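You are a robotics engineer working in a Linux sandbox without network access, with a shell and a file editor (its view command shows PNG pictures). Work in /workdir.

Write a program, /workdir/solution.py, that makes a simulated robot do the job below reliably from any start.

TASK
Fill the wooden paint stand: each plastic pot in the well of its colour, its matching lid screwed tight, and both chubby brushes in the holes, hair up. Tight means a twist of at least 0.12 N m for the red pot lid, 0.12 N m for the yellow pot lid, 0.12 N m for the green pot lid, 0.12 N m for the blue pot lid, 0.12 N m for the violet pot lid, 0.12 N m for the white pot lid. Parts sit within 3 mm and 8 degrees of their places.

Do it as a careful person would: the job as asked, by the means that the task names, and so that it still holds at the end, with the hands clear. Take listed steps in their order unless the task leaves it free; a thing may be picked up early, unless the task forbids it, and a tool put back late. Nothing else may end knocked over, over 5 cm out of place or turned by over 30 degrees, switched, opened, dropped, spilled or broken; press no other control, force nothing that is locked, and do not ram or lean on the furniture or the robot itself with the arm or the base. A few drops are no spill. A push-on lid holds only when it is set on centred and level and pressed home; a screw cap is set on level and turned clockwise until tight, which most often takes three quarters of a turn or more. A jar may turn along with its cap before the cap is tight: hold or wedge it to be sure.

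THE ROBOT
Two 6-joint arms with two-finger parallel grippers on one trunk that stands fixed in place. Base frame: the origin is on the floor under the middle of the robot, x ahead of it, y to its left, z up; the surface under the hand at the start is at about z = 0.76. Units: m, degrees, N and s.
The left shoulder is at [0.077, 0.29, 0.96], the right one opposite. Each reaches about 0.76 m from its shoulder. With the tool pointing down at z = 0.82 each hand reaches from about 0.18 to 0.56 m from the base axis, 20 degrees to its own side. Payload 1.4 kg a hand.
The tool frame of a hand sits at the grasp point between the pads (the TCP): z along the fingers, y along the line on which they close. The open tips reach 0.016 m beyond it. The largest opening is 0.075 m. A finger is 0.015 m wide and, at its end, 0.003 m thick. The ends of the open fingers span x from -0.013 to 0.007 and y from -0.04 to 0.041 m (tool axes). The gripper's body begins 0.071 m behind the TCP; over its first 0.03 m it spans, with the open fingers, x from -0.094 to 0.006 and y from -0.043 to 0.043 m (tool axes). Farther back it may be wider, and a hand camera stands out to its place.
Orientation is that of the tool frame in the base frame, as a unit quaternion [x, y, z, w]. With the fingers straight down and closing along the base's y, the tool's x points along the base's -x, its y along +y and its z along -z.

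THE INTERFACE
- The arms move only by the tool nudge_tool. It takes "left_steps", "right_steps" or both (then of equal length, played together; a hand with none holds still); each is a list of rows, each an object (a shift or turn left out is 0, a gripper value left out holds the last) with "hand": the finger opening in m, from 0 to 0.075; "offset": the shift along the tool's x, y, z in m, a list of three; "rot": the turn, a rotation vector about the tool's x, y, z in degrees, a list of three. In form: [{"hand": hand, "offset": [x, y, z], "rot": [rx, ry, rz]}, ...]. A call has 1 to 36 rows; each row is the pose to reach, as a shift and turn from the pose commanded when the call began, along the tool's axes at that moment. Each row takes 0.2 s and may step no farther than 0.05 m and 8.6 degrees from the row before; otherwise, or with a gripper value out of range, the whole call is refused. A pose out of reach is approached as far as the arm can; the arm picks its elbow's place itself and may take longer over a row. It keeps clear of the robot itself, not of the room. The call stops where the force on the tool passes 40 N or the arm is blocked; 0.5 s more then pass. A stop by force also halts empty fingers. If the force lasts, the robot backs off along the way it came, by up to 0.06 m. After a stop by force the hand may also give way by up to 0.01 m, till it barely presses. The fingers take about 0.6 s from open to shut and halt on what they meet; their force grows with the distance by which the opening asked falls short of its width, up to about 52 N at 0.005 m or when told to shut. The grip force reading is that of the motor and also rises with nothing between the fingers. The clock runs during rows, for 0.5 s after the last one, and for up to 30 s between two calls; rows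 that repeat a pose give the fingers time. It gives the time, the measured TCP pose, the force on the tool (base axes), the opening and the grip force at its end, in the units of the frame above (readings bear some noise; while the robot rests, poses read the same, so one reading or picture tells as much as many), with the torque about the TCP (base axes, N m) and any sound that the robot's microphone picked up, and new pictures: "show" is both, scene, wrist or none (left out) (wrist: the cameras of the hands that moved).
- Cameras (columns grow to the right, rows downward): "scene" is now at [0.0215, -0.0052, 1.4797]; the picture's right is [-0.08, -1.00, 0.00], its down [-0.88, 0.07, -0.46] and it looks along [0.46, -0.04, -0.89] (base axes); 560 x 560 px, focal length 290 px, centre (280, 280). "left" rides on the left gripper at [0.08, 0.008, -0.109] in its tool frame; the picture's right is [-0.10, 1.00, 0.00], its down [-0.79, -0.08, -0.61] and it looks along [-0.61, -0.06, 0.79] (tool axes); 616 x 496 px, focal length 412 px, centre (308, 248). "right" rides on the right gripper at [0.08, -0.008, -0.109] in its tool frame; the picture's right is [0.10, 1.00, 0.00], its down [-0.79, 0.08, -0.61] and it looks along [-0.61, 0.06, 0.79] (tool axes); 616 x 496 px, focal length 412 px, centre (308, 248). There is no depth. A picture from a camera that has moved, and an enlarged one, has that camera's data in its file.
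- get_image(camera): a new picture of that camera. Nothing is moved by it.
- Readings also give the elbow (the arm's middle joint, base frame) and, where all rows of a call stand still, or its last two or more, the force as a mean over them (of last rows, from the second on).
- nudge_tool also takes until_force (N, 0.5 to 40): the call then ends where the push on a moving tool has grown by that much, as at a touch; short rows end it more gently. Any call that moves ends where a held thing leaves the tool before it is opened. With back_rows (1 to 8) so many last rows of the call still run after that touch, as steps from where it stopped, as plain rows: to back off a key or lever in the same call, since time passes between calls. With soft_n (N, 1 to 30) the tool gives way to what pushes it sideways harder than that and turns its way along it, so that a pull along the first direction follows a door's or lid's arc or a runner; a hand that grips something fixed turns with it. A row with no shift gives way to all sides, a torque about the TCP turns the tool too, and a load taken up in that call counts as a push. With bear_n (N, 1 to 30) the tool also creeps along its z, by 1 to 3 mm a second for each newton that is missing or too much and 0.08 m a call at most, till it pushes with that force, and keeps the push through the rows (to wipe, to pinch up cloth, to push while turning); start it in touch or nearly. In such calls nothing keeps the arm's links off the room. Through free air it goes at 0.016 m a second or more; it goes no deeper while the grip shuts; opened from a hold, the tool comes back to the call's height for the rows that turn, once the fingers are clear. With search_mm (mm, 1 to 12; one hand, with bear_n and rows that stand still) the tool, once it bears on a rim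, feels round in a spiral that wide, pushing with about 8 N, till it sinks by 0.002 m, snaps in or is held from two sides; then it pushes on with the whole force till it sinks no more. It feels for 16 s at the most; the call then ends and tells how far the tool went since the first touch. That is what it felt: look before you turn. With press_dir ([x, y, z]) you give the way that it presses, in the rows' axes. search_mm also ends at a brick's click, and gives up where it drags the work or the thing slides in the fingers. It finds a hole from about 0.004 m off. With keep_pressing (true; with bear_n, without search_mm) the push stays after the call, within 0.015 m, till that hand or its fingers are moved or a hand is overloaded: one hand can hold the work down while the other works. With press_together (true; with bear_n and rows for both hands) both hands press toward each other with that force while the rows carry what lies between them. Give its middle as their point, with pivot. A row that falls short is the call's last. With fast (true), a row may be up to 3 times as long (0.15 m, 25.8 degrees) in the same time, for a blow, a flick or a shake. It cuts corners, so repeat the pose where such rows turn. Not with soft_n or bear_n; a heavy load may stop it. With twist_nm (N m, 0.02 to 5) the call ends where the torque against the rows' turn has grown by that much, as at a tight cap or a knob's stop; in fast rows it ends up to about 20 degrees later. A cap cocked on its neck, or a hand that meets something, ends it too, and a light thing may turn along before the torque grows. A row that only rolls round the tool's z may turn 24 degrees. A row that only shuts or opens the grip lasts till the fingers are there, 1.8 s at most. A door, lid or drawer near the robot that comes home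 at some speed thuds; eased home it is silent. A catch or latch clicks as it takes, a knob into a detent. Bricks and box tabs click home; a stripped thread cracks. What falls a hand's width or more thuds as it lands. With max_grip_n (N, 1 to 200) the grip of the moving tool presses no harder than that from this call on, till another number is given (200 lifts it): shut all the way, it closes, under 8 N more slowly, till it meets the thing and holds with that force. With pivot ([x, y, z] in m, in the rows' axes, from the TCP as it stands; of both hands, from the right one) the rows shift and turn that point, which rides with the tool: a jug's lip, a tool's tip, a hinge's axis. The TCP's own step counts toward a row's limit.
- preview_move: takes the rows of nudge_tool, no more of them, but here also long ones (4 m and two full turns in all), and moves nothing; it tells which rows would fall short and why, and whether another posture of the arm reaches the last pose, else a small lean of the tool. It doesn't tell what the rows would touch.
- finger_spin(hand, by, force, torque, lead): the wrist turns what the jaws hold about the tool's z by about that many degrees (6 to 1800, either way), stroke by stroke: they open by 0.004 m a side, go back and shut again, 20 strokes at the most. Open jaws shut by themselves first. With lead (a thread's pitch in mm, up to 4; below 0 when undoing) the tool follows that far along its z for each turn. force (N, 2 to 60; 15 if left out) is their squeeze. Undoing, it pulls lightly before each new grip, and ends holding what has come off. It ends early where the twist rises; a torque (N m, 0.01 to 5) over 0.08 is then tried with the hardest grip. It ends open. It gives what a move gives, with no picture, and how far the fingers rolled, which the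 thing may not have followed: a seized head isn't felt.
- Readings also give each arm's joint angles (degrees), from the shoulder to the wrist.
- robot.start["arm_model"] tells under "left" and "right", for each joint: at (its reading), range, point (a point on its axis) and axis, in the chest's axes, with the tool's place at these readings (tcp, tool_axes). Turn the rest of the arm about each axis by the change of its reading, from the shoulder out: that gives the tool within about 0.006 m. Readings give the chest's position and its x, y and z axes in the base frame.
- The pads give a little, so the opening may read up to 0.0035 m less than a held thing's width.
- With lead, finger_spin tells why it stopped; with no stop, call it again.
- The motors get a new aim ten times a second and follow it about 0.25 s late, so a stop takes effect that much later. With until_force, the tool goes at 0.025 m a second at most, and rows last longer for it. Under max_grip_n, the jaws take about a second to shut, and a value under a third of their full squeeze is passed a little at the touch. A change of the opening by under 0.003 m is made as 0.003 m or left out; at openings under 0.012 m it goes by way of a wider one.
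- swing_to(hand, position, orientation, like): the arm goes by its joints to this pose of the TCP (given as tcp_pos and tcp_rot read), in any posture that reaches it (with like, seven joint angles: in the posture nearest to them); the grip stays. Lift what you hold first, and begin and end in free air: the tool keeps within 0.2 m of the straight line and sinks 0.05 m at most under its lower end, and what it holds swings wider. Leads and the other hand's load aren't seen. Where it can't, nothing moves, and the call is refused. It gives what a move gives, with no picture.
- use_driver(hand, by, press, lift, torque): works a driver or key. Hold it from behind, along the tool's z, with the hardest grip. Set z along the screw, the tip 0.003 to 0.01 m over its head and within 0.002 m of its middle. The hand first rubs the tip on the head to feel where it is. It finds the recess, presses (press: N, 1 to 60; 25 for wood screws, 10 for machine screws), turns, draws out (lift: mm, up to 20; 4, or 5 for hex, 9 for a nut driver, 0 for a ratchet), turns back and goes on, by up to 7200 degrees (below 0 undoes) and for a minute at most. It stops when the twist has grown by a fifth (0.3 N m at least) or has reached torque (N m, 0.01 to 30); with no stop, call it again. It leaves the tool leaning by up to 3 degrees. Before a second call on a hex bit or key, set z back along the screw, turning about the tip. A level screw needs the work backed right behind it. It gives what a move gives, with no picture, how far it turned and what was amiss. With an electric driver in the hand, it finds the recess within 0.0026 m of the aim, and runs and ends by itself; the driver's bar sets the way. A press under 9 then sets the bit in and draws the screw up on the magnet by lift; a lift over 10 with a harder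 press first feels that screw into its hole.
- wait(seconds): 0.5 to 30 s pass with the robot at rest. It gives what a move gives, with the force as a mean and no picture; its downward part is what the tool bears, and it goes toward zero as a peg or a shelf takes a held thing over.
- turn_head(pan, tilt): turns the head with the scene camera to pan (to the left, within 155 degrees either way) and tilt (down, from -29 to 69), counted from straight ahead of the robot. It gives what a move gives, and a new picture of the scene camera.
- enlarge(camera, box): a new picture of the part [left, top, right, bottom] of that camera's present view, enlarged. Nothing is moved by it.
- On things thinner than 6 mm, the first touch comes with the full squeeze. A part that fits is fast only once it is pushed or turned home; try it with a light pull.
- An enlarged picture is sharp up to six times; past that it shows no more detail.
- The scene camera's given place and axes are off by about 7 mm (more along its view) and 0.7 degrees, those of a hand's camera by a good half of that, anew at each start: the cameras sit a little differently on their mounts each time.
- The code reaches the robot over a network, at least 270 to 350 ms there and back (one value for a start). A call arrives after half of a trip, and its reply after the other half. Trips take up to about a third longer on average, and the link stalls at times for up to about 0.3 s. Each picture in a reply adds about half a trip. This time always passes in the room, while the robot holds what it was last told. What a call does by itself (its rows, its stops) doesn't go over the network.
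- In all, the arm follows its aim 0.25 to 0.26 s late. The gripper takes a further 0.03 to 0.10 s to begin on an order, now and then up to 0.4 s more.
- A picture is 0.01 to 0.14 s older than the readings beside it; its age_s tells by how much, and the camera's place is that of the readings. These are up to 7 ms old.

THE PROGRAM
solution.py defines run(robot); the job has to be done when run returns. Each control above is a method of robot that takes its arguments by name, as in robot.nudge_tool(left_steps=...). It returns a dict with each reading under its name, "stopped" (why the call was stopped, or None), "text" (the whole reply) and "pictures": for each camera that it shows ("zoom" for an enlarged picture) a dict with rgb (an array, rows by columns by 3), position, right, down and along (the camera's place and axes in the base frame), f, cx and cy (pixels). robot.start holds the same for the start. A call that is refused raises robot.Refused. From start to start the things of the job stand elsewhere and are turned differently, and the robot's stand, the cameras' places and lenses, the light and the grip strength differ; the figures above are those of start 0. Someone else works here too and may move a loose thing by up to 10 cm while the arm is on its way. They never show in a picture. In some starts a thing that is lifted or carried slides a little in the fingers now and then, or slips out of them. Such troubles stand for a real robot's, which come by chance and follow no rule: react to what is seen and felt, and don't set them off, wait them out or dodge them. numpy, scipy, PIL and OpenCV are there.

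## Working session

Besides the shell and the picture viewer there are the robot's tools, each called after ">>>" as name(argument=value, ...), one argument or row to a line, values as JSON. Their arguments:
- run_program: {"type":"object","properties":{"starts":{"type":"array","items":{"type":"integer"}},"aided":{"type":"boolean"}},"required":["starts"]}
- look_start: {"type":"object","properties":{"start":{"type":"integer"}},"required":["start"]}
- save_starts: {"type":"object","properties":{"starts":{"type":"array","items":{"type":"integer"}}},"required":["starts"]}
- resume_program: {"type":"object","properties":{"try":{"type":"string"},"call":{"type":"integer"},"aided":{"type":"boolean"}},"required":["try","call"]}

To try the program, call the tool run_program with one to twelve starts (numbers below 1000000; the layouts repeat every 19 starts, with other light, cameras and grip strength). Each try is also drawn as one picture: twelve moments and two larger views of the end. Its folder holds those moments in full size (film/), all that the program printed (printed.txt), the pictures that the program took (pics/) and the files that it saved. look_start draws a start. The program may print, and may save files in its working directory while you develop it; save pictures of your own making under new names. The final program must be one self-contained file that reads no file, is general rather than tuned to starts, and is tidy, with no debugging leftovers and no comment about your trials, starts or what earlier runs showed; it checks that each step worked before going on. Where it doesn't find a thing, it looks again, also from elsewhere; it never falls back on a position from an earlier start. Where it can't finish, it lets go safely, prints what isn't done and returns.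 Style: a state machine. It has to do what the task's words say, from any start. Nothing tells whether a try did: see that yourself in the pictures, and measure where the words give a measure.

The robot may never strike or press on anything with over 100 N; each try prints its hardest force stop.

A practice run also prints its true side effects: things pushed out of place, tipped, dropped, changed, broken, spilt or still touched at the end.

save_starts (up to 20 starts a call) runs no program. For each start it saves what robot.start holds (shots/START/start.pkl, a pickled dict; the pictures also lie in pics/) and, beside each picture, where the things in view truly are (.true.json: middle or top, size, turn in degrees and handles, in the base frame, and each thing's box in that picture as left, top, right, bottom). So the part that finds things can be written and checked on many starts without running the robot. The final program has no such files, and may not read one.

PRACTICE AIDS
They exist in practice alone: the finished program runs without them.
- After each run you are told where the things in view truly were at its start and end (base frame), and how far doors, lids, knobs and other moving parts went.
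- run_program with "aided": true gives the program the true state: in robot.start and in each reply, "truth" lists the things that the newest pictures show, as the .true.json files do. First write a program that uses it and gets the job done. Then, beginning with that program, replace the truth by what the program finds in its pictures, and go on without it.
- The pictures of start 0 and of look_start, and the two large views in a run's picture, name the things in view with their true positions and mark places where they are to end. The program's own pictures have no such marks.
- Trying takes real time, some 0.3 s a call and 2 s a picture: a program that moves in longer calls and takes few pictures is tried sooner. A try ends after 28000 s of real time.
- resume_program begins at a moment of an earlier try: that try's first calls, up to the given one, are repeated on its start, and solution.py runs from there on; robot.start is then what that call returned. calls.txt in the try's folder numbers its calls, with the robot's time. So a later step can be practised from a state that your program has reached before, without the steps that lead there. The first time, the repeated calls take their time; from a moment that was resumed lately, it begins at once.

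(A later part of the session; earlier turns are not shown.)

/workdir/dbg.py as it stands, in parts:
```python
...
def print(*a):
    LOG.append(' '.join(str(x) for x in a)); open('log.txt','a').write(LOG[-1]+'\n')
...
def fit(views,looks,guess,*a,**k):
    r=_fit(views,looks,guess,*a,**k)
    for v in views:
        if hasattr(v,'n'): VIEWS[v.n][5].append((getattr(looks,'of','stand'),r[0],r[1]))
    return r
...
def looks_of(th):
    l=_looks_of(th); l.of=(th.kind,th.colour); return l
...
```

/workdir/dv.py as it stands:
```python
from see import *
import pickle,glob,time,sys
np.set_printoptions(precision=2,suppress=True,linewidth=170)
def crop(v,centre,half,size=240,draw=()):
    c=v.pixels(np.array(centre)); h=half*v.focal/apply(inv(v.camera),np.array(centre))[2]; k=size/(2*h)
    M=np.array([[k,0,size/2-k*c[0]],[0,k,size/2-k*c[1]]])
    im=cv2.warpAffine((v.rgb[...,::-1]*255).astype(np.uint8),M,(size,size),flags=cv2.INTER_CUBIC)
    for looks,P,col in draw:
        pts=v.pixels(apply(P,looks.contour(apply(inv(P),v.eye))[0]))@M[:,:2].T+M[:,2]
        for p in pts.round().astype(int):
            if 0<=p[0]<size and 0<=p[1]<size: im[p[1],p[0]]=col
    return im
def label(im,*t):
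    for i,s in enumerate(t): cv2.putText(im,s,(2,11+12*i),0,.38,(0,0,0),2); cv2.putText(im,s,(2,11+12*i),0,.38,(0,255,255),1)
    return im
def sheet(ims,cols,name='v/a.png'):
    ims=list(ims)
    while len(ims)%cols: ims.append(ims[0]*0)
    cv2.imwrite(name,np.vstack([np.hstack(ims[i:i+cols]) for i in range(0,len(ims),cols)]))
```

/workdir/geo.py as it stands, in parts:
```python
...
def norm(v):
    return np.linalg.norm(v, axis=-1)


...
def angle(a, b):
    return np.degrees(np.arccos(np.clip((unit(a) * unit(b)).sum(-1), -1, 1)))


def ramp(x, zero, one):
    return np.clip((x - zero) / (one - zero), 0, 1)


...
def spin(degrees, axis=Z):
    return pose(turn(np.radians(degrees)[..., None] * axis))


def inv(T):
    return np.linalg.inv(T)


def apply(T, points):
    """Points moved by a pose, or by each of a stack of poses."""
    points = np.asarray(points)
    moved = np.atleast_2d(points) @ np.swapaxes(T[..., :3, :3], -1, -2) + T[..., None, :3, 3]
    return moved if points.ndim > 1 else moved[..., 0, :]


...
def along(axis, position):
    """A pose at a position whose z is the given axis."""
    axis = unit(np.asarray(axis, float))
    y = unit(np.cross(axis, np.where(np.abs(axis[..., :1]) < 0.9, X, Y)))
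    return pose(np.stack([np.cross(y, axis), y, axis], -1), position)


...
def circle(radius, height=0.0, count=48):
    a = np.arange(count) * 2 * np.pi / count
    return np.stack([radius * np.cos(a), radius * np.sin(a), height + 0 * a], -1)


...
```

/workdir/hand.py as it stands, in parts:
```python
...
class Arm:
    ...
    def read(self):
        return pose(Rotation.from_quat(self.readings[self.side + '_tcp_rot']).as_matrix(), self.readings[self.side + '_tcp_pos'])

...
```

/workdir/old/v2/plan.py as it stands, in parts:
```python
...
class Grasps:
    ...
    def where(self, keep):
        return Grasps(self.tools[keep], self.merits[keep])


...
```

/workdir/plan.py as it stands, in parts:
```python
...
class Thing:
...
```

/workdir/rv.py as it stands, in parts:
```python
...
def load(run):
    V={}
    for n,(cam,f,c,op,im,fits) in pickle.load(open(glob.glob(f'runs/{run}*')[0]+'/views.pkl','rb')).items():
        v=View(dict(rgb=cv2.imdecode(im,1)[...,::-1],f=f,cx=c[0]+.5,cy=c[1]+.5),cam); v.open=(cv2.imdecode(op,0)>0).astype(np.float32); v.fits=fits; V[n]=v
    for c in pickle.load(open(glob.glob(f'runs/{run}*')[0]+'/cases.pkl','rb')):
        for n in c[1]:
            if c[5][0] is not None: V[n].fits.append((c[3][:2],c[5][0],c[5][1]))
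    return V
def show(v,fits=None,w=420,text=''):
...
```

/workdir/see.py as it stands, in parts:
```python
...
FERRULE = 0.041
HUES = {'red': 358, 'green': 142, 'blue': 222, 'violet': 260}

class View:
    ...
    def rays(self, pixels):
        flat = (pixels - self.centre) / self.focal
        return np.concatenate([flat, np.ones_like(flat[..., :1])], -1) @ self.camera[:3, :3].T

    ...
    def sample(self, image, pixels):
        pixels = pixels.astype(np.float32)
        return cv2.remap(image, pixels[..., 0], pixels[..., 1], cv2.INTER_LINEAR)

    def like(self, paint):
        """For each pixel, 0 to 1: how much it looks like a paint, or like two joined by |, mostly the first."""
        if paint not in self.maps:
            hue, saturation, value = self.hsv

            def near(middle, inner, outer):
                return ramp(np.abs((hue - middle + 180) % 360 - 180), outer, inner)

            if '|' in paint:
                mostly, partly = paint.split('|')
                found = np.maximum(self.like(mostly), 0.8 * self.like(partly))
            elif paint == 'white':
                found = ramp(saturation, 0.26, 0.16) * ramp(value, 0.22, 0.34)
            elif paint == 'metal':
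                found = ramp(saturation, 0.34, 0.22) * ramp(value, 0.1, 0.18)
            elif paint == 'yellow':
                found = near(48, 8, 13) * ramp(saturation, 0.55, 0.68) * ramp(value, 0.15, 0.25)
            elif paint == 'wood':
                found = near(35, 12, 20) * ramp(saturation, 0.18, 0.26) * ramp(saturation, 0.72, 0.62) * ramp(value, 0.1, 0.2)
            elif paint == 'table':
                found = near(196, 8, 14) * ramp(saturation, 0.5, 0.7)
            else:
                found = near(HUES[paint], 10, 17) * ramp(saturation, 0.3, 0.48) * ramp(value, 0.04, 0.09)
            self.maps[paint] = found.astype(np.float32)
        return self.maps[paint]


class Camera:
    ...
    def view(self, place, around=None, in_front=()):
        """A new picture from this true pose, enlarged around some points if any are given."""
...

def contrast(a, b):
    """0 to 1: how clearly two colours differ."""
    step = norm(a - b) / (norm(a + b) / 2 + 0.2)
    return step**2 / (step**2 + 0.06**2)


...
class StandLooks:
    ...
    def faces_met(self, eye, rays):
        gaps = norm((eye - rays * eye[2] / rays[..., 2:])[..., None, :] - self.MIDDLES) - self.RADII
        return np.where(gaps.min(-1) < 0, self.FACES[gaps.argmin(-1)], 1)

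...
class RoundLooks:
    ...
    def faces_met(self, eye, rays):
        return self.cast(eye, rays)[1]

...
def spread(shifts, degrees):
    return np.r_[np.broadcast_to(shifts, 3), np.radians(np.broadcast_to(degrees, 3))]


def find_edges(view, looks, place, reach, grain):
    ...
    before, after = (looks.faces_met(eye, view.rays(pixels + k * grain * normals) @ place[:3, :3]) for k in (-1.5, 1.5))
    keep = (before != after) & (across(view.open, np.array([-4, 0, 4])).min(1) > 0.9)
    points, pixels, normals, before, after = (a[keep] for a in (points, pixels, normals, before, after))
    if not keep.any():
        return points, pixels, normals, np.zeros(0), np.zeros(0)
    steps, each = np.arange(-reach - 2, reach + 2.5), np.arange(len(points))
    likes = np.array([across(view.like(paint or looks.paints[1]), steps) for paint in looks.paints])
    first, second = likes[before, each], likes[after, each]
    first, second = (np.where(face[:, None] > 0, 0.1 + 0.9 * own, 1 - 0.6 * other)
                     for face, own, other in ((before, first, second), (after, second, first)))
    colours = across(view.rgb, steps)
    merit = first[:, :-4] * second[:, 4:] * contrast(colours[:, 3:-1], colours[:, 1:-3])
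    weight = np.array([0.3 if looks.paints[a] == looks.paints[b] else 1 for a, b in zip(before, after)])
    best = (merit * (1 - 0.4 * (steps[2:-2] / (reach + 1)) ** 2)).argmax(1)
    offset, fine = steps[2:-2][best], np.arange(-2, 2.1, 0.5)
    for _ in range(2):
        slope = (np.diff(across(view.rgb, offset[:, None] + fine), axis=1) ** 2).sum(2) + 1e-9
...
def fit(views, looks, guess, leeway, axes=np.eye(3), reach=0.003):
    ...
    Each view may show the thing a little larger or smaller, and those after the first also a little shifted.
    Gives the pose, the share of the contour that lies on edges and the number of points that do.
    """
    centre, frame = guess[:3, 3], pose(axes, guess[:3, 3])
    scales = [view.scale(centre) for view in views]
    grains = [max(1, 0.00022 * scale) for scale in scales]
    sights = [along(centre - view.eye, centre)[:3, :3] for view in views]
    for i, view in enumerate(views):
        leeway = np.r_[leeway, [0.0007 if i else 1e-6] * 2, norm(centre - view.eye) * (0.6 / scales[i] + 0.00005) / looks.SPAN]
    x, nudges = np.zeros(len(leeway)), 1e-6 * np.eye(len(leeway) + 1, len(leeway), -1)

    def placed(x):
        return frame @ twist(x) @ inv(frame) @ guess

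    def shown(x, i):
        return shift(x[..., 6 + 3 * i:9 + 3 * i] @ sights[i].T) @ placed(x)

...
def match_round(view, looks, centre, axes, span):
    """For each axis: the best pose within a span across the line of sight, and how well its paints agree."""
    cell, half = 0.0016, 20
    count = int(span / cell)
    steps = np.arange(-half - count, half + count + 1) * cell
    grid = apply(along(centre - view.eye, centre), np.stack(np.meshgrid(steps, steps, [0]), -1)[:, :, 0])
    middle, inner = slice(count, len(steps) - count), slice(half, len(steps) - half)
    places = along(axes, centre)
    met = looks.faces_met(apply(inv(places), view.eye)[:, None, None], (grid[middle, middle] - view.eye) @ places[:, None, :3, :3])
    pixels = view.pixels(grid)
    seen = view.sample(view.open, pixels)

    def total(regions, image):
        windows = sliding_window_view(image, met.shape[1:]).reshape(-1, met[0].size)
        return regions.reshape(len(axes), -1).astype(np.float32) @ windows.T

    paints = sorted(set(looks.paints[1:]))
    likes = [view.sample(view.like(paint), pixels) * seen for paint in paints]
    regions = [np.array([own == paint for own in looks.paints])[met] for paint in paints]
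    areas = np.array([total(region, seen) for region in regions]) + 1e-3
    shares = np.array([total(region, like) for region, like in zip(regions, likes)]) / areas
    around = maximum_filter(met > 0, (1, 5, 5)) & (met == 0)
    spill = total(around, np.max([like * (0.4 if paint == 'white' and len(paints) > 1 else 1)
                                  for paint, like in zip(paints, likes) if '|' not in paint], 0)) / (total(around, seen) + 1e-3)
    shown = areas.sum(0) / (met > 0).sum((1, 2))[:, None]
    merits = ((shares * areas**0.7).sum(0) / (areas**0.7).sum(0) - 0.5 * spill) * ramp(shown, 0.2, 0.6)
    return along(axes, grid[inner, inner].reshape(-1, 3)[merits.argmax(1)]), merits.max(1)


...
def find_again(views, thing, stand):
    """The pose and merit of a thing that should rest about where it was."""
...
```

>>> run_program(
  starts=[19,23,25,28,29,34,35,37],
  aided=true,
)

```text
start 19: the program ran to its end; ended at 383 s after 159 calls; force stops 0; side effects: none; picture: runs/029_start19/film.png
truly, at the start (base frame, m): red paint pot middle [0.444, 0.357, 0.787], turned 78.0 degrees; yellow paint pot middle [0.299, 0.411, 0.778], turned -172.0 degrees; green paint pot middle [0.281, 0.196, 0.783], turned -61.0 degrees; blue paint pot middle [0.451, 0.202, 0.787], turned 30.0 degrees; violet paint pot middle [0.378, 0.202, 0.787], turned 129.0 degrees; white paint pot middle [0.381, 0.393, 0.783], turned 105.0 degrees; chubby paintbrush middle [0.386, 0.127, 0.784], turned -90.0 degrees; chubby paintbrush middle [0.383, -0.238, 0.784], turned -89.0 degrees; red pot lid middle [0.472, -0.318, 0.774], turned -3.0 degrees; yellow pot lid middle [0.413, -0.477, 0.774], turned -79.0 degrees; green pot lid middle [0.392, -0.396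, 0.774], turned -107.0 degrees; blue pot lid middle [0.414, -0.3, 0.774], turned -133.0 degrees; violet pot lid middle [0.482, -0.417, 0.772], turned 2.0 degrees; white pot lid middle [0.295, -0.483, 0.771], turned 77.0 degrees; lid board middle [0.384, -0.349, 0.771], turned -89.0 degrees; paint stand middle [0.415, -0.05, 0.774], turned -90.0 degrees
truly, at the end (base frame, m): red paint pot middle [0.444, 0.357, 0.787], turned 78.0 degrees; yellow paint pot middle [0.299, 0.411, 0.778], turned -172.0 degrees; green paint pot middle [0.281, 0.196, 0.783], turned -61.0 degrees; blue paint pot middle [0.451, 0.202, 0.787], turned 30.0 degrees; violet paint pot middle [0.378, 0.202, 0.787], turned 129.0 degrees; white paint pot middle [0.381, 0.393, 0.783], turned 105.0 degrees; chubby paintbrush middle [0.386, 0.127, 0.784], turned -90.0 degrees; chubby paintbrush middle [0.383, -0.238, 0.784], turned -89.0 degrees; red pot lid middle [0.472, -0.318, 0.774], turned -3.0 degrees; yellow pot lid middle [0.413, -0.477, 0.774], turned -79.0 degrees; green pot lid middle [0.392, -0.396, 0.774], turned -107.0 degrees; blue pot lid middle [0.414, -0.3, 0.774], turned -133.0 degrees; violet pot lid middle [0.482, -0.417, 0.772], turned 2.0 degrees; white pot lid middle [0.295, -0.483, 0.771], turned 77.0 degrees; lid board middle [0.384, -0.349, 0.771], turned -89.0 degrees; sponge middle [0.58, -0.61, 0.776]
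END lost []
END #159 t=382 real=196 done 0 troubles 0

start 23: the program ran to its end; ended at 374 s after 157 calls; force stops 0; side effects: none; picture: runs/029_start23/film.png
truly, at the start (base frame, m): red paint pot middle [0.355, 0.428, 0.778], turned 88.0 degrees; yellow paint pot middle [0.447, 0.48, 0.787], turned -113.0 degrees; green paint pot middle [0.488, 0.306, 0.787], turned 171.0 degrees; violet paint pot middle [0.51, 0.483, 0.787], turned 169.0 degrees; white paint pot middle [0.394, 0.332, 0.787], turned -170.0 degrees; chubby paintbrush middle [0.463, 0.261, 0.784], turned -97.0 degrees; chubby paintbrush middle [0.485, -0.138, 0.784], turned -93.0 degrees; red pot lid middle [0.394, -0.219, 0.774], turned -176.0 degrees; yellow pot lid middle [0.572, -0.391, 0.77], turned 62.0 degrees; green pot lid middle [0.385, -0.386, 0.771], turned 81.0 degrees; blue pot lid middle [0.46, -0.324, 0.774], turned -169.0 degrees; violet pot lid middle [0.476, -0.182, 0.774], turned -93.0 degrees; white pot lid middle [0.579, -0.269, 0.771], turned 169.0 degrees; lid board middle [0.479, -0.249, 0.771], turned -93.0 degrees; paint stand middle [0.515, 0.05, 0.774], turned -90.0 degrees; paint pot board middle [0.476, 0.374, 0.771], turned -97.0 degrees
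truly, at the end (base frame, m): red paint pot middle [0.355, 0.428, 0.778], turned 88.0 degrees; yellow paint pot middle [0.447, 0.48, 0.787], turned -113.0 degrees; green paint pot middle [0.488, 0.306, 0.787], turned 171.0 degrees; blue paint pot middle [0.554, 0.311, 0.787], turned -4.0 degrees; violet paint pot middle [0.51, 0.483, 0.787], turned 169.0 degrees; white paint pot middle [0.394, 0.332, 0.787], turned -170.0 degrees; chubby paintbrush middle [0.463, 0.261, 0.784], turned -97.0 degrees; chubby paintbrush middle [0.485, -0.138, 0.784], turned -93.0 degrees; red pot lid middle [0.394, -0.219, 0.774], turned -176.0 degrees; yellow pot lid middle [0.572, -0.391, 0.77], turned 62.0 degrees; green pot lid middle [0.385, -0.386, 0.771], turned 81.0 degrees; blue pot lid middle [0.46, -0.324, 0.774], turned -169.0 degrees; violet pot lid middle [0.476, -0.182, 0.774], turned -93.0 degrees; white pot lid middle [0.579, -0.269, 0.771], turned 169.0 degrees; lid board middle [0.479, -0.249, 0.771], turned -93.0 degrees; fine liner brush middle [0.72, -0.39, 0.77], turned 0.0 degrees
truly, parts that move: spare paint drawer slides from 0 (shut) to 320 (open) mm: 0 at the start, 0 to 0 on the way, 0 at the end; pen drawer slides from 0 (shut) to 320 (open) mm: 0 at the start, 0 to 0 on the way, 0 at the end
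END lost []
END #157 t=374 real=187 done 0 troubles 0

start 25: the program ran to its end; ended at 368 s after 156 calls; force stops 0; side effects: none; picture: runs/029_start25/film.png
truly, at the start (base frame, m): red paint pot middle [0.579, 0.264, 0.787], turned -115.0 degrees; yellow paint pot middle [0.639, 0.386, 0.783], turned -98.0 degrees; green paint pot middle [0.468, 0.186, 0.787], turned 127.0 degrees; blue paint pot middle [0.58, 0.19, 0.787], turned -88.0 degrees; violet paint pot middle [0.477, 0.272, 0.787], turned 28.0 degrees; white paint pot middle [0.471, 0.334, 0.787], turned 176.0 degrees; chubby paintbrush middle [0.538, 0.123, 0.784], turned -90.0 degrees; chubby paintbrush middle [0.496, -0.234, 0.784], turned -85.0 degrees; red pot lid middle [0.449, -0.325, 0.774], turned -72.0 degrees; yellow pot lid middle [0.502, -0.432, 0.774], turned -66.0 degrees; green pot lid middle [0.525, -0.323, 0.774], turned 159.0 degrees; blue pot lid middle [0.601, -0.286, 0.771], turned -40.0 degrees; violet pot lid middle [0.435, -0.487, 0.772], turned 81.0 degrees; white pot lid middle [0.611, -0.406, 0.772], turned 65.0 degrees; lid board middle [0.506, -0.345, 0.771], turned -85.0 degrees; paint pot board middle [0.538, 0.236, 0.771], turned -90.0 degrees
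truly, at the end (base frame, m): red paint pot middle [0.579, 0.264, 0.787], turned -115.0 degrees; yellow paint pot middle [0.639, 0.386, 0.783], turned -98.0 degrees; green paint pot middle [0.468, 0.186, 0.787], turned 127.0 degrees; blue paint pot middle [0.58, 0.19, 0.787], turned -88.0 degrees; violet paint pot middle [0.477, 0.272, 0.787], turned 28.0 degrees; white paint pot middle [0.471, 0.334, 0.787], turned 176.0 degrees; chubby paintbrush middle [0.538, 0.123, 0.784], turned -90.0 degrees; chubby paintbrush middle [0.496, -0.234, 0.784], turned -85.0 degrees; red pot lid middle [0.449, -0.325, 0.774], turned -72.0 degrees; yellow pot lid middle [0.502, -0.432, 0.774], turned -66.0 degrees; green pot lid middle [0.525, -0.323, 0.774], turned 159.0 degrees; blue pot lid middle [0.601, -0.286, 0.771], turned -40.0 degrees; violet pot lid middle [0.435, -0.487, 0.772], turned 81.0 degrees; white pot lid middle [0.611, -0.406, 0.772], turned 65.0 degrees; lid board middle [0.506, -0.345, 0.771], turned -85.0 degrees; spare paint drawer middle [0.603, -0.43, 0.656], slid to 0.0 (shut 0.0, open 0.32)
truly, parts that move: pen drawer slides from 0 (shut) to 320 (open) mm: 0 at the start, 0 to 0 on the way, 0 at the end; spare paint drawer slides from 0 (shut) to 320 (open) mm: 0 at the start, 0 to 0 on the way, 0 at the end
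END lost []
END #156 t=368 real=188 done 0 troubles 0

start 28: the program ran to its end; ended at 406 s after 162 calls; force stops 0; side effects: none; picture: runs/029_start28/film.png
truly, at the start (base frame, m): red paint pot middle [0.487, 0.305, 0.787], turned 167.0 degrees; yellow paint pot middle [0.337, 0.406, 0.783], turned 170.0 degrees; green paint pot middle [0.361, 0.191, 0.787], turned 32.0 degrees; blue paint pot middle [0.46, 0.228, 0.787], turned 84.0 degrees; violet paint pot middle [0.355, 0.291, 0.787], turned 167.0 degrees; white paint pot middle [0.481, 0.393, 0.787], turned -98.0 degrees; chubby paintbrush middle [0.435, 0.147, 0.784], turned -85.0 degrees; chubby paintbrush middle [0.459, -0.266, 0.784], turned -97.0 degrees; red pot lid middle [0.339, -0.429, 0.771], turned 95.0 degrees; yellow pot lid middle [0.483, -0.391, 0.774], turned 11.0 degrees; green pot lid middle [0.537, -0.425, 0.772], turned 83.0 degrees; blue pot lid middle [0.429, -0.337, 0.774], turned -11.0 degrees; violet pot lid middle [0.351, -0.339, 0.771], turned 96.0 degrees; white pot lid middle [0.53, -0.494, 0.771], turned -39.0 degrees; paint pot board middle [0.425, 0.26, 0.771], turned -85.0 degrees; lid board middle [0.445, -0.376, 0.771], turned -97.0 degrees
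truly, at the end (base frame, m): red paint pot middle [0.487, 0.305, 0.787], turned 167.0 degrees; yellow paint pot middle [0.337, 0.406, 0.783], turned 170.0 degrees; green paint pot middle [0.361, 0.191, 0.787], turned 32.0 degrees; blue paint pot middle [0.46, 0.228, 0.787], turned 84.0 degrees; violet paint pot middle [0.355, 0.291, 0.787], turned 167.0 degrees; white paint pot middle [0.481, 0.393, 0.787], turned -98.0 degrees; chubby paintbrush middle [0.435, 0.147, 0.784], turned -85.0 degrees; chubby paintbrush middle [0.459, -0.266, 0.784], turned -97.0 degrees; red pot lid middle [0.339, -0.429, 0.771], turned 95.0 degrees; yellow pot lid middle [0.483, -0.391, 0.774], turned 11.0 degrees; green pot lid middle [0.537, -0.425, 0.772], turned 83.0 degrees; blue pot lid middle [0.429, -0.337, 0.774], turned -11.0 degrees; violet pot lid middle [0.351, -0.339, 0.771], turned 96.0 degrees; white pot lid middle [0.53, -0.494, 0.771], turned -39.0 degrees; lid board middle [0.445, -0.376, 0.771], turned -97.0 degrees; fine liner brush middle [0.67, -0.49, 0.77], turned 0.0 degrees
truly, parts that move: spare paint drawer slides from 0 (shut) to 320 (open) mm: 0 at the start, 0 to 0 on the way, 0 at the end; pen drawer slides from 0 (shut) to 320 (open) mm: 0 at the start, 0 to 0 on the way, 0 at the end
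END lost []
END #162 t=405 real=200 done 0 troubles 0

start 29: the program ran to its end; ended at 405 s after 161 calls; force stops 0; side effects: none; picture: runs/029_start29/film.png
truly, at the start (base frame, m): red paint pot middle [0.553, 0.326, 0.778], turned -86.0 degrees; yellow paint pot middle [0.348, 0.341, 0.787], turned -112.0 degrees; green paint pot middle [0.393, 0.421, 0.787], turned 129.0 degrees; blue paint pot middle [0.465, 0.332, 0.787], turned -55.0 degrees; violet paint pot middle [0.492, 0.266, 0.787], turned -6.0 degrees; white paint pot middle [0.455, 0.447, 0.783], turned -110.0 degrees; chubby paintbrush middle [0.428, 0.18, 0.784], turned -91.0 degrees; chubby paintbrush middle [0.43, -0.183, 0.784], turned -82.0 degrees; red pot lid middle [0.349, -0.239, 0.774], turned 65.0 degrees; yellow pot lid middle [0.528, -0.393, 0.774], turned 40.0 degrees; green pot lid middle [0.49, -0.315, 0.774], turned -82.0 degrees; blue pot lid middle [0.374, -0.327, 0.774], turned -91.0 degrees; violet pot lid middle [0.496, -0.259, 0.774], turned -162.0 degrees; white pot lid middle [0.364, -0.395, 0.773], turned 48.0 degrees; paint stand middle [0.465, 0.0, 0.774], turned -90.0 degrees; lid board middle [0.445, -0.293, 0.771], turned -82.0 degrees
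truly, at the end (base frame, m): red paint pot middle [0.553, 0.326, 0.778], turned -86.0 degrees; yellow paint pot middle [0.348, 0.341, 0.787], turned -112.0 degrees; green paint pot middle [0.393, 0.421, 0.787], turned 129.0 degrees; blue paint pot middle [0.465, 0.332, 0.787], turned -55.0 degrees; violet paint pot middle [0.492, 0.266, 0.787], turned -6.0 degrees; white paint pot middle [0.455, 0.447, 0.783], turned -110.0 degrees; chubby paintbrush middle [0.428, 0.18, 0.784], turned -91.0 degrees; chubby paintbrush middle [0.43, -0.183, 0.784], turned -82.0 degrees; red pot lid middle [0.349, -0.239, 0.774], turned 65.0 degrees; yellow pot lid middle [0.528, -0.393, 0.774], turned 40.0 degrees; green pot lid middle [0.49, -0.315, 0.774], turned -82.0 degrees; blue pot lid middle [0.374, -0.327, 0.774], turned -91.0 degrees; violet pot lid middle [0.496, -0.259, 0.774], turned -162.0 degrees; white pot lid middle [0.364, -0.395, 0.773], turned 48.0 degrees; lid board middle [0.445, -0.293, 0.771], turned -82.0 degrees; spare paint drawer middle [0.503, -0.38, 0.656], slid to 0.0 (shut 0.0, open 0.32)
truly, parts that move: pen drawer slides from 0 (shut) to 320 (open) mm: 0 at the start, 0 to 0 on the way, 0 at the end; spare paint drawer slides from 0 (shut) to 320 (open) mm: 0 at the start, 0 to 0 on the way, 0 at the end
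END lost []
END #161 t=404 real=197 done 0 troubles 0

start 34: the program ran to its end; ended at 398 s after 161 calls; force stops 0; side effects: none; picture: runs/029_start34/film.png
truly, at the start (base frame, m): red paint pot middle [0.506, 0.349, 0.778], turned -94.0 degrees; yellow paint pot middle [0.309, 0.389, 0.787], turned -21.0 degrees; green paint pot middle [0.3, 0.192, 0.787], turned 53.0 degrees; blue paint pot middle [0.318, 0.266, 0.787], turned -29.0 degrees; violet paint pot middle [0.393, 0.286, 0.787], turned 160.0 degrees; white paint pot middle [0.41, 0.402, 0.784], turned -133.0 degrees; chubby paintbrush middle [0.385, 0.137, 0.784], turned -90.0 degrees; chubby paintbrush middle [0.39, -0.229, 0.784], turned -87.0 degrees; red pot lid middle [0.358, -0.314, 0.774], turned 9.0 degrees; yellow pot lid middle [0.472, -0.444, 0.774], turned 174.0 degrees; green pot lid middle [0.471, -0.379, 0.774], turned 106.0 degrees; blue pot lid middle [0.315, -0.384, 0.774], turned 156.0 degrees; violet pot lid middle [0.297, -0.284, 0.772], turned 109.0 degrees; white pot lid middle [0.363, -0.466, 0.774], turned 86.0 degrees; paint stand middle [0.415, -0.05, 0.774], turned -90.0 degrees; paint pot board middle [0.385, 0.25, 0.771], turned -90.0 degrees
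truly, at the end (base frame, m): red paint pot middle [0.506, 0.349, 0.778], turned -94.0 degrees; yellow paint pot middle [0.309, 0.389, 0.787], turned -21.0 degrees; green paint pot middle [0.3, 0.192, 0.787], turned 53.0 degrees; blue paint pot middle [0.318, 0.266, 0.787], turned -29.0 degrees; violet paint pot middle [0.393, 0.286, 0.787], turned 160.0 degrees; white paint pot middle [0.41, 0.402, 0.784], turned -133.0 degrees; chubby paintbrush middle [0.385, 0.137, 0.784], turned -90.0 degrees; chubby paintbrush middle [0.39, -0.229, 0.784], turned -87.0 degrees; red pot lid middle [0.358, -0.314, 0.774], turned 9.0 degrees; yellow pot lid middle [0.472, -0.444, 0.774], turned 174.0 degrees; green pot lid middle [0.471, -0.379, 0.774], turned 106.0 degrees; blue pot lid middle [0.315, -0.384, 0.774], turned 156.0 degrees; violet pot lid middle [0.297, -0.284, 0.772], turned 109.0 degrees; white pot lid middle [0.363, -0.466, 0.774], turned 86.0 degrees; lid board middle [0.395, -0.34, 0.771], turned -87.0 degrees; spare paint drawer middle [0.453, -0.43, 0.656], slid to 0.0 (shut 0.0, open 0.32)
truly, parts that move: pen drawer slides from 0 (shut) to 320 (open) mm: 0 at the start, 0 to 0 on the way, 0 at the end; spare paint drawer slides from 0 (shut) to 320 (open) mm: 0 at the start, 0 to 0 on the way, 0 at the end
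END lost []
END #161 t=397 real=203 done 0 troubles 0

start 35: the program ran to its end; ended at 387 s after 161 calls; force stops 0; side effects: none; picture: runs/029_start35/film.png
truly, at the start (base frame, m): red paint pot middle [0.359, 0.461, 0.783], turned -101.0 degrees; yellow paint pot middle [0.409, 0.54, 0.783], turned -72.0 degrees; green paint pot middle [0.501, 0.398, 0.787], turned -147.0 degrees; blue paint pot middle [0.533, 0.338, 0.787], turned -166.0 degrees; violet paint pot middle [0.342, 0.384, 0.778], turned -96.0 degrees; white paint pot middle [0.474, 0.524, 0.787], turned -175.0 degrees; chubby paintbrush middle [0.462, 0.273, 0.784], turned -90.0 degrees; chubby paintbrush middle [0.44, -0.128, 0.784], turned -90.0 degrees; red pot lid middle [0.387, -0.183, 0.774], turned -128.0 degrees; yellow pot lid middle [0.532, -0.33, 0.773], turned 49.0 degrees; green pot lid middle [0.386, -0.247, 0.774], turned -95.0 degrees; blue pot lid middle [0.339, -0.343, 0.771], turned -56.0 degrees; violet pot lid middle [0.493, -0.259, 0.774], turned -141.0 degrees; white pot lid middle [0.359, -0.086, 0.771], turned 92.0 degrees; lid board middle [0.44, -0.239, 0.771], turned -90.0 degrees; paint pot board middle [0.462, 0.386, 0.771], turned -90.0 degrees
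truly, at the end (base frame, m): red paint pot middle [0.359, 0.461, 0.783], turned -101.0 degrees; yellow paint pot middle [0.409, 0.54, 0.783], turned -72.0 degrees; green paint pot middle [0.501, 0.398, 0.787], turned -147.0 degrees; blue paint pot middle [0.533, 0.338, 0.787], turned -166.0 degrees; violet paint pot middle [0.342, 0.384, 0.778], turned -96.0 degrees; white paint pot middle [0.474, 0.524, 0.787], turned -175.0 degrees; chubby paintbrush middle [0.462, 0.273, 0.784], turned -90.0 degrees; chubby paintbrush middle [0.44, -0.128, 0.784], turned -90.0 degrees; red pot lid middle [0.387, -0.183, 0.774], turned -128.0 degrees; yellow pot lid middle [0.532, -0.33, 0.773], turned 49.0 degrees; green pot lid middle [0.386, -0.247, 0.774], turned -95.0 degrees; blue pot lid middle [0.339, -0.343, 0.771], turned -56.0 degrees; violet pot lid middle [0.493, -0.259, 0.774], turned -141.0 degrees; white pot lid middle [0.359, -0.086, 0.771], turned 92.0 degrees; lid board middle [0.44, -0.239, 0.771], turned -90.0 degrees; spare paint drawer middle [0.504, -0.28, 0.656], slid to 0.0 (shut 0.0, open 0.32)
truly, parts that move: pen drawer slides from 0 (shut) to 320 (open) mm: 0 at the start, 0 to 0 on the way, 0 at the end; spare paint drawer slides from 0 (shut) to 320 (open) mm: 0 at the start, 0 to 0 on the way, 0 at the end
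END lost []
END #161 t=386 real=193 done 0 troubles 0

start 37: the program ran to its end; ended at 364 s after 155 calls; force stops 0; side effects: none; picture: runs/029_start37/film.png
truly, at the start (base frame, m): red paint pot middle [0.587, 0.187, 0.779], turned 91.0 degrees; yellow paint pot middle [0.421, 0.398, 0.784], turned -72.0 degrees; green paint pot middle [0.436, 0.225, 0.787], turned -67.0 degrees; blue paint pot middle [0.557, 0.27, 0.787], turned -127.0 degrees; violet paint pot middle [0.426, 0.316, 0.787], turned 91.0 degrees; white paint pot middle [0.531, 0.396, 0.783], turned -68.0 degrees; chubby paintbrush middle [0.462, 0.131, 0.784], turned -92.0 degrees; chubby paintbrush middle [0.46, -0.225, 0.784], turned -92.0 degrees; red pot lid middle [0.479, -0.359, 0.774], turned -145.0 degrees; yellow pot lid middle [0.472, -0.435, 0.774], turned -37.0 degrees; green pot lid middle [0.554, -0.435, 0.771], turned -117.0 degrees; blue pot lid middle [0.553, -0.343, 0.772], turned -14.0 degrees; violet pot lid middle [0.386, -0.419, 0.774], turned 160.0 degrees; white pot lid middle [0.392, -0.481, 0.772], turned 169.0 degrees; paint stand middle [0.515, -0.05, 0.774], turned -90.0 degrees; lid board middle [0.457, -0.335, 0.771], turned -92.0 degrees
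truly, at the end (base frame, m): red paint pot middle [0.587, 0.187, 0.779], turned 91.0 degrees; yellow paint pot middle [0.421, 0.398, 0.784], turned -72.0 degrees; green paint pot middle [0.436, 0.225, 0.787], turned -67.0 degrees; blue paint pot middle [0.557, 0.27, 0.787], turned -127.0 degrees; violet paint pot middle [0.426, 0.316, 0.787], turned 91.0 degrees; white paint pot middle [0.531, 0.396, 0.783], turned -68.0 degrees; chubby paintbrush middle [0.462, 0.131, 0.784], turned -92.0 degrees; chubby paintbrush middle [0.46, -0.225, 0.784], turned -92.0 degrees; red pot lid middle [0.479, -0.359, 0.774], turned -145.0 degrees; yellow pot lid middle [0.472, -0.435, 0.774], turned -37.0 degrees; green pot lid middle [0.554, -0.435, 0.771], turned -117.0 degrees; blue pot lid middle [0.553, -0.343, 0.772], turned -14.0 degrees; violet pot lid middle [0.386, -0.419, 0.774], turned 160.0 degrees; white pot lid middle [0.392, -0.481, 0.772], turned 169.0 degrees; lid board middle [0.457, -0.335, 0.771], turned -92.0 degrees; spare paint drawer middle [0.553, -0.43, 0.656], slid to 0.0 (shut 0.0, open 0.32)
truly, parts that move: pen drawer slides from 0 (shut) to 320 (open) mm: 0 at the start, 0 to 0 on the way, 0 at the end; spare paint drawer slides from 0 (shut) to 320 (open) mm: 0 at the start, 0 to 0 on the way, 0 at the end
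END lost []
END #155 t=363 real=185 done 0 troubles 0
```

```bash
cd /workdir && cat > ds.py <<'E'
from rv import *
def dataset(run='029'):
    out=[]
    for d in sorted(glob.glob(f'runs/{run}_*')):
        V=load(d[5:])
        for c in pickle.load(open(d+'/data.pkl','rb')):
            if c['truth'] is None: continue
            c['v']=[V[n] for n in c['views']]; c['run']=d[9:]; c['c']=np.array(c['truth']['centre'])+c['off']; out.append(c)
    return out
E
cat > t21.py <<'E'
from ds import *
D=dataset(); print(len(D))
refs=[]
for c in D:
    th=Thing(c['kind'],c['colour'],c['prior']); t=c['truth']; L=looks_of(th)
    if th.kind=='brush': axes=[apply(spin(t['yaw']+90.),X)]
    else: axes=[Z] if t['tilt']<3 else circle(np.sin(np.radians(t['tilt'])),np.cos(np.radians(t['tilt'])),12)
    best=max((fit(c['v'][::-1],L,along(a,c['c']+dd),spread(.003,8),reach=.004) for a in axes for dd in ([0,0,0],[0,.003*np.sign(c['c'][1]),0])),key=lambda r:r[1])
    best=fit(c['v'][::-1],L,best[0],spread(.003,8),reach=.0015)
    refs.append(best[0]); e=(best[0][:3,3]-c['c'])*1e3; pe=(c['prior'][:3,3]-best[0][:3,3])*1e3; pa=angle(best[0][:3,2],c['prior'][:3,2])
    if best[1]<.6 or norm(e)>6.5 or norm(pe)>8 or pa>12: print(len(refs)-1,c['run'],th,'sup %.2f'%best[1],e.round(1),'tilt %.0f/%d'%(angle(best[0][:3,2],Z),t['tilt']),'prior',pe.round(0),'%.0f'%pa)
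pickle.dump(refs,open('refs.pkl','wb'))
# colour statistics
from collections import defaultdict
S=defaultdict(list)
for c,P in zip(D,refs):
    th=Thing(c['kind'],c['colour'],P); L=looks_of(th)
    for v in c['v']:
        px=np.stack(np.meshgrid(np.arange(4,612,4.),np.arange(4,492,4.)),-1)
        f=L.faces_met(apply(inv(P),v.eye),v.rays(px)@P[:3,:3]); f[maximum_filter(f,3)!=-maximum_filter(-f,3)]=0; f[v.sample(v.open,px)<1]=0
        hsv=np.stack([h[px[...,1].astype(int),px[...,0].astype(int)] for h in v.hsv],-1)
        for k in np.unique(f)[1:]:
            p=L.paints[k]; q=hsv[f==k]
            if '|' in p: q=q[q[:,1]>.35]; p=p.split('|')[0]+' label'
            if p.startswith('red'): q[:,0]=(q[:,0]+180)%360-180
            if len(q)>20: S[p+(' lid' if th.kind=='lid' else '')].append(np.percentile(q,[10,50,90],axis=0))
np.set_printoptions(precision=2,suppress=True,linewidth=160)
for p in sorted(S):
    a=np.array(S[p]); print('%-13s'%p,len(a),'H',np.r_[np.percentile(a[:,0,0],3),np.median(a[:,1,0]),np.percentile(a[:,2,0],97)].round(),'S',np.r_[np.percentile(a[:,0,1],3),np.median(a[:,1,1]),np.percentile(a[:,2,1],97)],'V',np.r_[np.percentile(a[:,0,2],3),np.median(a[:,1,2]),np.percentile(a[:,2,2],97)])
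E
python3 t21.py
```

```text
112
1 start19 white pot sup 0.74 [2.7 3.4 3.1] tilt 20/20 prior [ 2. -1. -7.] 76
9 start19 red lid sup 0.88 [-2.9 -3.2  0.2] tilt 2/0 prior [ 5. -0. -8.] 2
11 start19 violet lid sup 0.79 [-3.7 -7.   2. ] tilt 19/19 prior [ 0.  7. -2.] 1
12 start19 yellow lid sup 0.86 [-6.1 -6.2  4.6] tilt 1/0 prior [ 1.  7. -5.] 1
13 start19 white lid sup 0.85 [-4.6 -5.4  5.6] tilt 18/18 prior [ 1.  8. -5.] 3
28 start25 yellow pot sup 0.13 [ 1.8  0.4 -1.4] tilt 24/18 prior [ 2. -2.  3.] 31
29 start25 white pot sup 0.21 [2.4 1.5 1.6] tilt 6/0 prior [ 2. -1. -2.] 6
31 start25 red pot sup 0.51 [6.1 0.4 2.5] tilt 2/0 prior [-2. -0. -3.] 2
56 start29 white pot sup 0.73 [-1.7  2.3  4.3] tilt 17/19 prior [ 3.  0. -9.] 74
60 start29 red pot sup 0.51 [-0.9  2.7  1.4] tilt 91/90 prior [-1. -3. -1.] 0
70 start34 white pot sup 0.75 [-2.6  2.6  2.7] tilt 21/22 prior [ 2. -0. -8.] 74
71 start34 yellow pot sup 0.66 [-2.1  2.8  2.1] tilt 1/0 prior [  3.   1. -10.] 1
73 start34 violet pot sup 0.44 [-0.8  1.4 -0.2] tilt 3/0 prior [-1. -2.  0.] 3
75 start34 green pot sup 0.58 [-1.3 -0.  -0.7] tilt 1/0 prior [ 0. -1.  1.] 1
84 start35 yellow pot sup 0.76 [3.3 4.2 5.1] tilt 20/20 prior [ 2. -4. -4.] 3
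85 start35 white pot sup 0.79 [4.9 3.7 4. ] tilt 1/0 prior [ 0. -4. -4.] 1
86 start35 red pot sup 0.66 [3.4 4.9 4.1] tilt 21/20 prior [ 1. -4. -3.] 2
97 start35 blue lid sup 0.79 [-6.4 -1.4 -2.5] tilt 15/17 prior [0. 3. 2.] 1
98 start37 white pot sup 0.70 [-0.5  1.5  4.5] tilt 18/19 prior [ 2.  1. -9.] 75
99 start37 yellow pot sup 0.59 [-0.2  0.7  3.8] tilt 22/22 prior [-2. -2. -3.] 3
102 start37 green pot sup 0.52 [-0.2  1.5  0.5] tilt 2/0 prior [-1. -2. -0.] 2
blue          16 H [120. 222. 228.] S [0.21 0.67 0.88] V [0.44 0.59 0.74]
blue label    14 H [ 33. 224. 233.] S [0.36 0.58 0.96] V [0.23 0.41 0.6 ]
blue lid      32 H [214. 222. 229.] S [0.41 0.67 0.89] V [0.34 0.62 0.89]
green         16 H [ 80. 142. 148.] S [0.17 0.83 0.99] V [0.38 0.5  0.67]
green label   16 H [ 34. 127. 203.] S [0.37 0.58 1.  ] V [0.2  0.38 0.53]
green lid     32 H [113. 137. 156.] S [0.44 0.65 0.95] V [0.3  0.56 0.86]
metal         31 H [ 33.  46. 165.] S [0.06 0.14 0.4 ] V [0.3  0.49 0.69]
red           11 H [-3. -1.  4.] S [0.48 0.74 0.88] V [0.51 0.64 0.78]
red label     15 H [-161.    4.   32.] S [0.37 0.73 0.89] V [0.24 0.54 0.7 ]
red lid       32 H [-35.  -1.  10.] S [0.56 0.74 0.8 ] V [0.34 0.67 0.9 ]
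violet        15 H [250. 261. 277.] S [0.23 0.73 0.79] V [0.33 0.55 0.66]
violet label  12 H [ 31. 262. 283.] S [0.35 0.54 0.73] V [0.18 0.36 0.52]
violet lid    31 H [210. 261. 280.] S [0.33 0.62 0.71] V [0.27 0.51 0.9 ]
white         242 H [ 28.  43. 260.] S [0.01 0.07 0.76] V [0.3  0.64 0.87]
white lid     32 H [ 20.  80. 216.] S [0.   0.07 0.27] V [0.34 0.8  1.  ]
wood          38 H [31. 36. 43.] S [0.29 0.38 0.54] V [0.35 0.67 0.92]
yellow        14 H [ 40.  46. 156.] S [0.04 0.8  1.  ] V [0.5  0.74 0.9 ]
yellow label  16 H [ 35.  47. 204.] S [0.37 0.75 0.96] V [0.18 0.55 0.88]
yellow lid    32 H [42. 47. 59.] S [0.65 0.83 0.91] V [0.47 0.83 1.  ]
```

```bash
cd /workdir && cat > t22.py <<'E'
from ds import *
D=dataset(); R=pickle.load(open('refs.pkl','rb'))
sheet([show(v,[((D[i]['kind'],D[i]['colour']),R[i],0)],w=310,text=str(i)) for i in map(int,sys.argv[1:]) for v in D[i]['v']],4)
E
python3 t22.py 28 29 31 60 73 102
```

```text
(no output)
```

View /workdir/v/a.png

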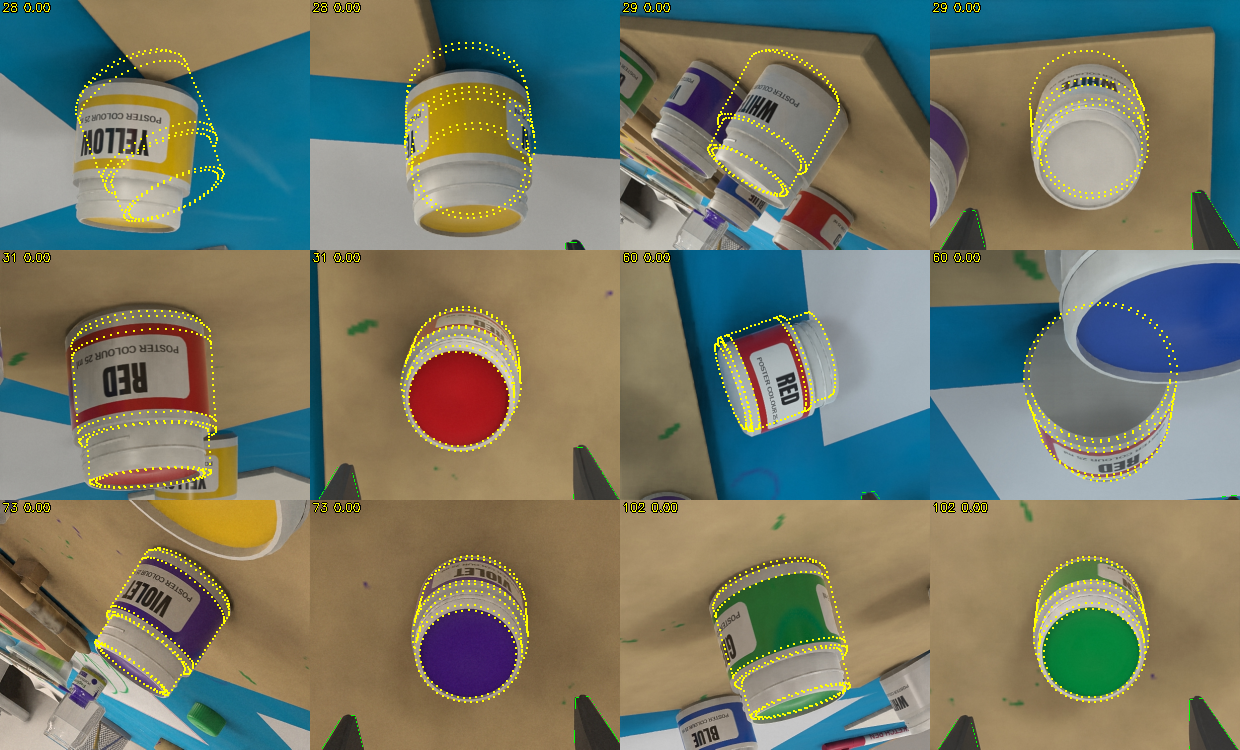

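```bash
cd /workdir && cat > t23.py <<'E'
from ds import *
import multiprocessing as mp
D=dataset(); R=pickle.load(open('refs.pkl','rb'))
def one(i):
    c=D[i]; th=Thing(c['kind'],c['colour'],c['prior']); out=[]
    for vs in (c['v'][:1],c['v'][::-1]):
        P,m=find_again(vs,th,c['stand'])
        if P is None: out.append((99,99,0,None)); continue
        out.append((norm(P[:3,3]-R[i][:3,3])*1e3,angle(P[:3,2],R[i][:3,2]),m,P)); th.pose=P
    return out
if __name__=='__main__':
    t=time.time(); O=mp.Pool(2).map(one,range(len(D))); pickle.dump(O,open('o23.pkl','wb'))
    for i,o in enumerate(O):
        if o[0][0]>9 or o[0][1]>10 or o[1][0]>2.5 or o[1][1]>5 or min(o[0][2],o[1][2])<.6: print(i,D[i]['colour'],D[i]['kind'],' | '.join('%.1f mm %.0f deg m %.2f'%x[:3] for x in o))
    for k in ('pot','lid','brush'):
        a=np.array([[x[:3] for x in o] for o,c in zip(O,D) if c['kind']==k]); print(k,'merit pct',np.percentile(a[:,:,2],[0,10,50],axis=0).T.round(2).tolist(),'err',np.median(a[:,:,0],0).round(1))
    print(time.time()-t)
E
grep -q "import.*time" dv.py || sed -i '1i import time' dv.py; export OMP_NUM_THREADS=1 OPENBLAS_NUM_THREADS=1; python3 t23.py | tail -5
python3 - <<'E'
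s=open('see.py').read()
s=s.replace("HUES = {'red': 358, 'green': 142, 'blue': 222, 'violet': 260}","HUES = {'red': (358, 13, 24), 'green': (136, 30, 46), 'blue': (223, 10, 17), 'violet': (265, 15, 25)}")
s=s.replace("found = ramp(saturation, 0.26, 0.16) * ramp(value, 0.22, 0.34)","found = ramp(saturation - 0.15 * near(196, 14, 24), 0.32, 0.17) * ramp(value, 0.18, 0.3)")
s=s.replace("found = near(48, 8, 13) *","found = near(51, 11, 17) *")
s=s.replace("near(HUES[paint], 10, 17) * ramp(saturation, 0.3, 0.48)","near(*HUES[paint]) * ramp(saturation, 0.25, 0.42)")
s=s.replace("np.where(face[:, None] > 0, 0.1 + 0.9 * own, 1 - 0.6 * other)","np.where(face[:, None] > 0, 0.2 + 0.8 * own, 1 - 0.6 * other)")
s=s.replace("""    merits = ((shares * areas**0.7).sum(0) / (areas**0.7).sum(0) - 0.5 * spill) * ramp(shown, 0.2, 0.6)
""","""    colours = view.sample(view.rgb, pixels)
    steps = np.maximum(*(contrast(np.roll(colours, 1, k), np.roll(colours, -1, k), 0.1) for k in (0, 1)))
    border = maximum_filter(met > 0, (1, 3, 3)) & maximum_filter(met == 0, (1, 3, 3))
    edges = total(border, steps * seen) / (total(border, seen) + 1e-3)
    painted = (shares * areas**0.7).sum(0) / (areas**0.7).sum(0) - 0.4 * spill
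    merits = painted * (0.3 + 0.7 * ramp(edges, 0.1, 0.8)) * ramp(shown, 0.2, 0.6)
""")
s=s.replace('''def contrast(a, b):''','''def contrast(a, b, clear=0.06):''').replace("step**2 + 0.06**2","step**2 + clear**2")
s=s.replace("[0.0007 if i else 1e-6]","[0.001 if i else 1e-6]")
open('see.py','w').write(s)
E
python3 t23.py
```

```text
105 chubby brush 9.5 mm 3 deg m 0.65 | 1.7 mm 0 deg m 0.69
pot merit pct [[0.42, 0.5, 0.74], [0.0, 0.5, 0.65]] err [2.3 1.1]
lid merit pct [[0.67, 0.8, 0.88], [0.55, 0.69, 0.85]] err [1.4 0.3]
brush merit pct [[0.46, 0.57, 0.67], [0.56, 0.64, 0.74]] err [6.3 1.8]
35.82556176185608
1 white pot 1.5 mm 1 deg m 0.92 | 10.9 mm 166 deg m 0.63
2 red pot 11.5 mm 0 deg m 0.56 | 1.3 mm 0 deg m 0.69
3 violet pot 14.9 mm 1 deg m 0.60 | 0.6 mm 0 deg m 0.70
4 blue pot 13.8 mm 0 deg m 0.58 | 0.0 mm 0 deg m 0.78
6 chubby brush 1.8 mm 2 deg m 0.76 | 3.4 mm 0 deg m 0.83
7 chubby brush 6.7 mm 2 deg m 0.67 | 4.8 mm 0 deg m 0.75
11 violet lid 1.9 mm 1 deg m 0.86 | 5.3 mm 19 deg m 0.64
13 white lid 3.2 mm 1 deg m 0.93 | 3.3 mm 3 deg m 0.92
15 yellow pot 14.8 mm 0 deg m 0.56 | 1.4 mm 0 deg m 0.65
18 blue pot 2.4 mm 1 deg m 0.55 | 0.8 mm 1 deg m 0.68
20 chubby brush 23.8 mm 4 deg m 0.55 | 0.4 mm 0 deg m 0.79
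21 chubby brush 9.3 mm 4 deg m 0.48 | 2.4 mm 2 deg m 0.60
23 red lid 4.0 mm 0 deg m 0.93 | 2.7 mm 0 deg m 0.84
28 yellow pot 8.2 mm 30 deg m 0.73 | 7.8 mm 31 deg m 0.67
29 white pot 5.5 mm 9 deg m 0.67 | 5.3 mm 6 deg m 0.57
31 red pot 26.0 mm 2 deg m 0.47 | 1.4 mm 2 deg m 0.58
34 chubby brush 6.0 mm 2 deg m 0.76 | 3.0 mm 0 deg m 0.77
46 blue pot 9.4 mm 0 deg m 0.53 | 1.0 mm 0 deg m 0.72
58 yellow pot 2.5 mm 0 deg m 0.85 | 7.0 mm 0 deg m 0.69
59 blue pot 2.1 mm 0 deg m 0.82 | 0.9 mm 0 deg m 0.59
60 red pot 2.7 mm 1 deg m 0.78 | 38.5 mm 74 deg m 0.31
61 violet pot 2.7 mm 0 deg m 0.78 | 1.0 mm 0 deg m 0.59
71 yellow pot 16.6 mm 1 deg m 0.73 | 10.5 mm 1 deg m 0.58
72 red pot 1.2 mm 0 deg m 0.78 | 3.5 mm 1 deg m 0.56
73 violet pot 11.0 mm 3 deg m 0.51 | 0.9 mm 3 deg m 0.58
75 green pot 5.4 mm 1 deg m 0.74 | 5.5 mm 1 deg m 0.78
76 chubby brush 4.1 mm 1 deg m 0.62 | 5.2 mm 0 deg m 0.68
84 yellow pot 2.8 mm 1 deg m 0.85 | 3.3 mm 2 deg m 0.83
85 white pot 0.6 mm 1 deg m 0.83 | 3.4 mm 1 deg m 0.69
90 chubby brush 7.7 mm 3 deg m 0.73 | 16.7 mm 0 deg m 0.77
92 chubby brush 9.9 mm 2 deg m 0.70 | 0.8 mm 1 deg m 0.55
99 yellow pot 2.8 mm 2 deg m 0.73 | 2.7 mm 0 deg m 0.79
pot merit pct [[0.47, 0.56, 0.82], [0.31, 0.58, 0.72]] err [2.1 1. ]
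lid merit pct [[0.81, 0.86, 0.92], [0.64, 0.74, 0.87]] err [1.8 0.5]
brush merit pct [[0.48, 0.59, 0.69], [0.55, 0.64, 0.74]] err [5.7 1.1]
46.81085443496704
```

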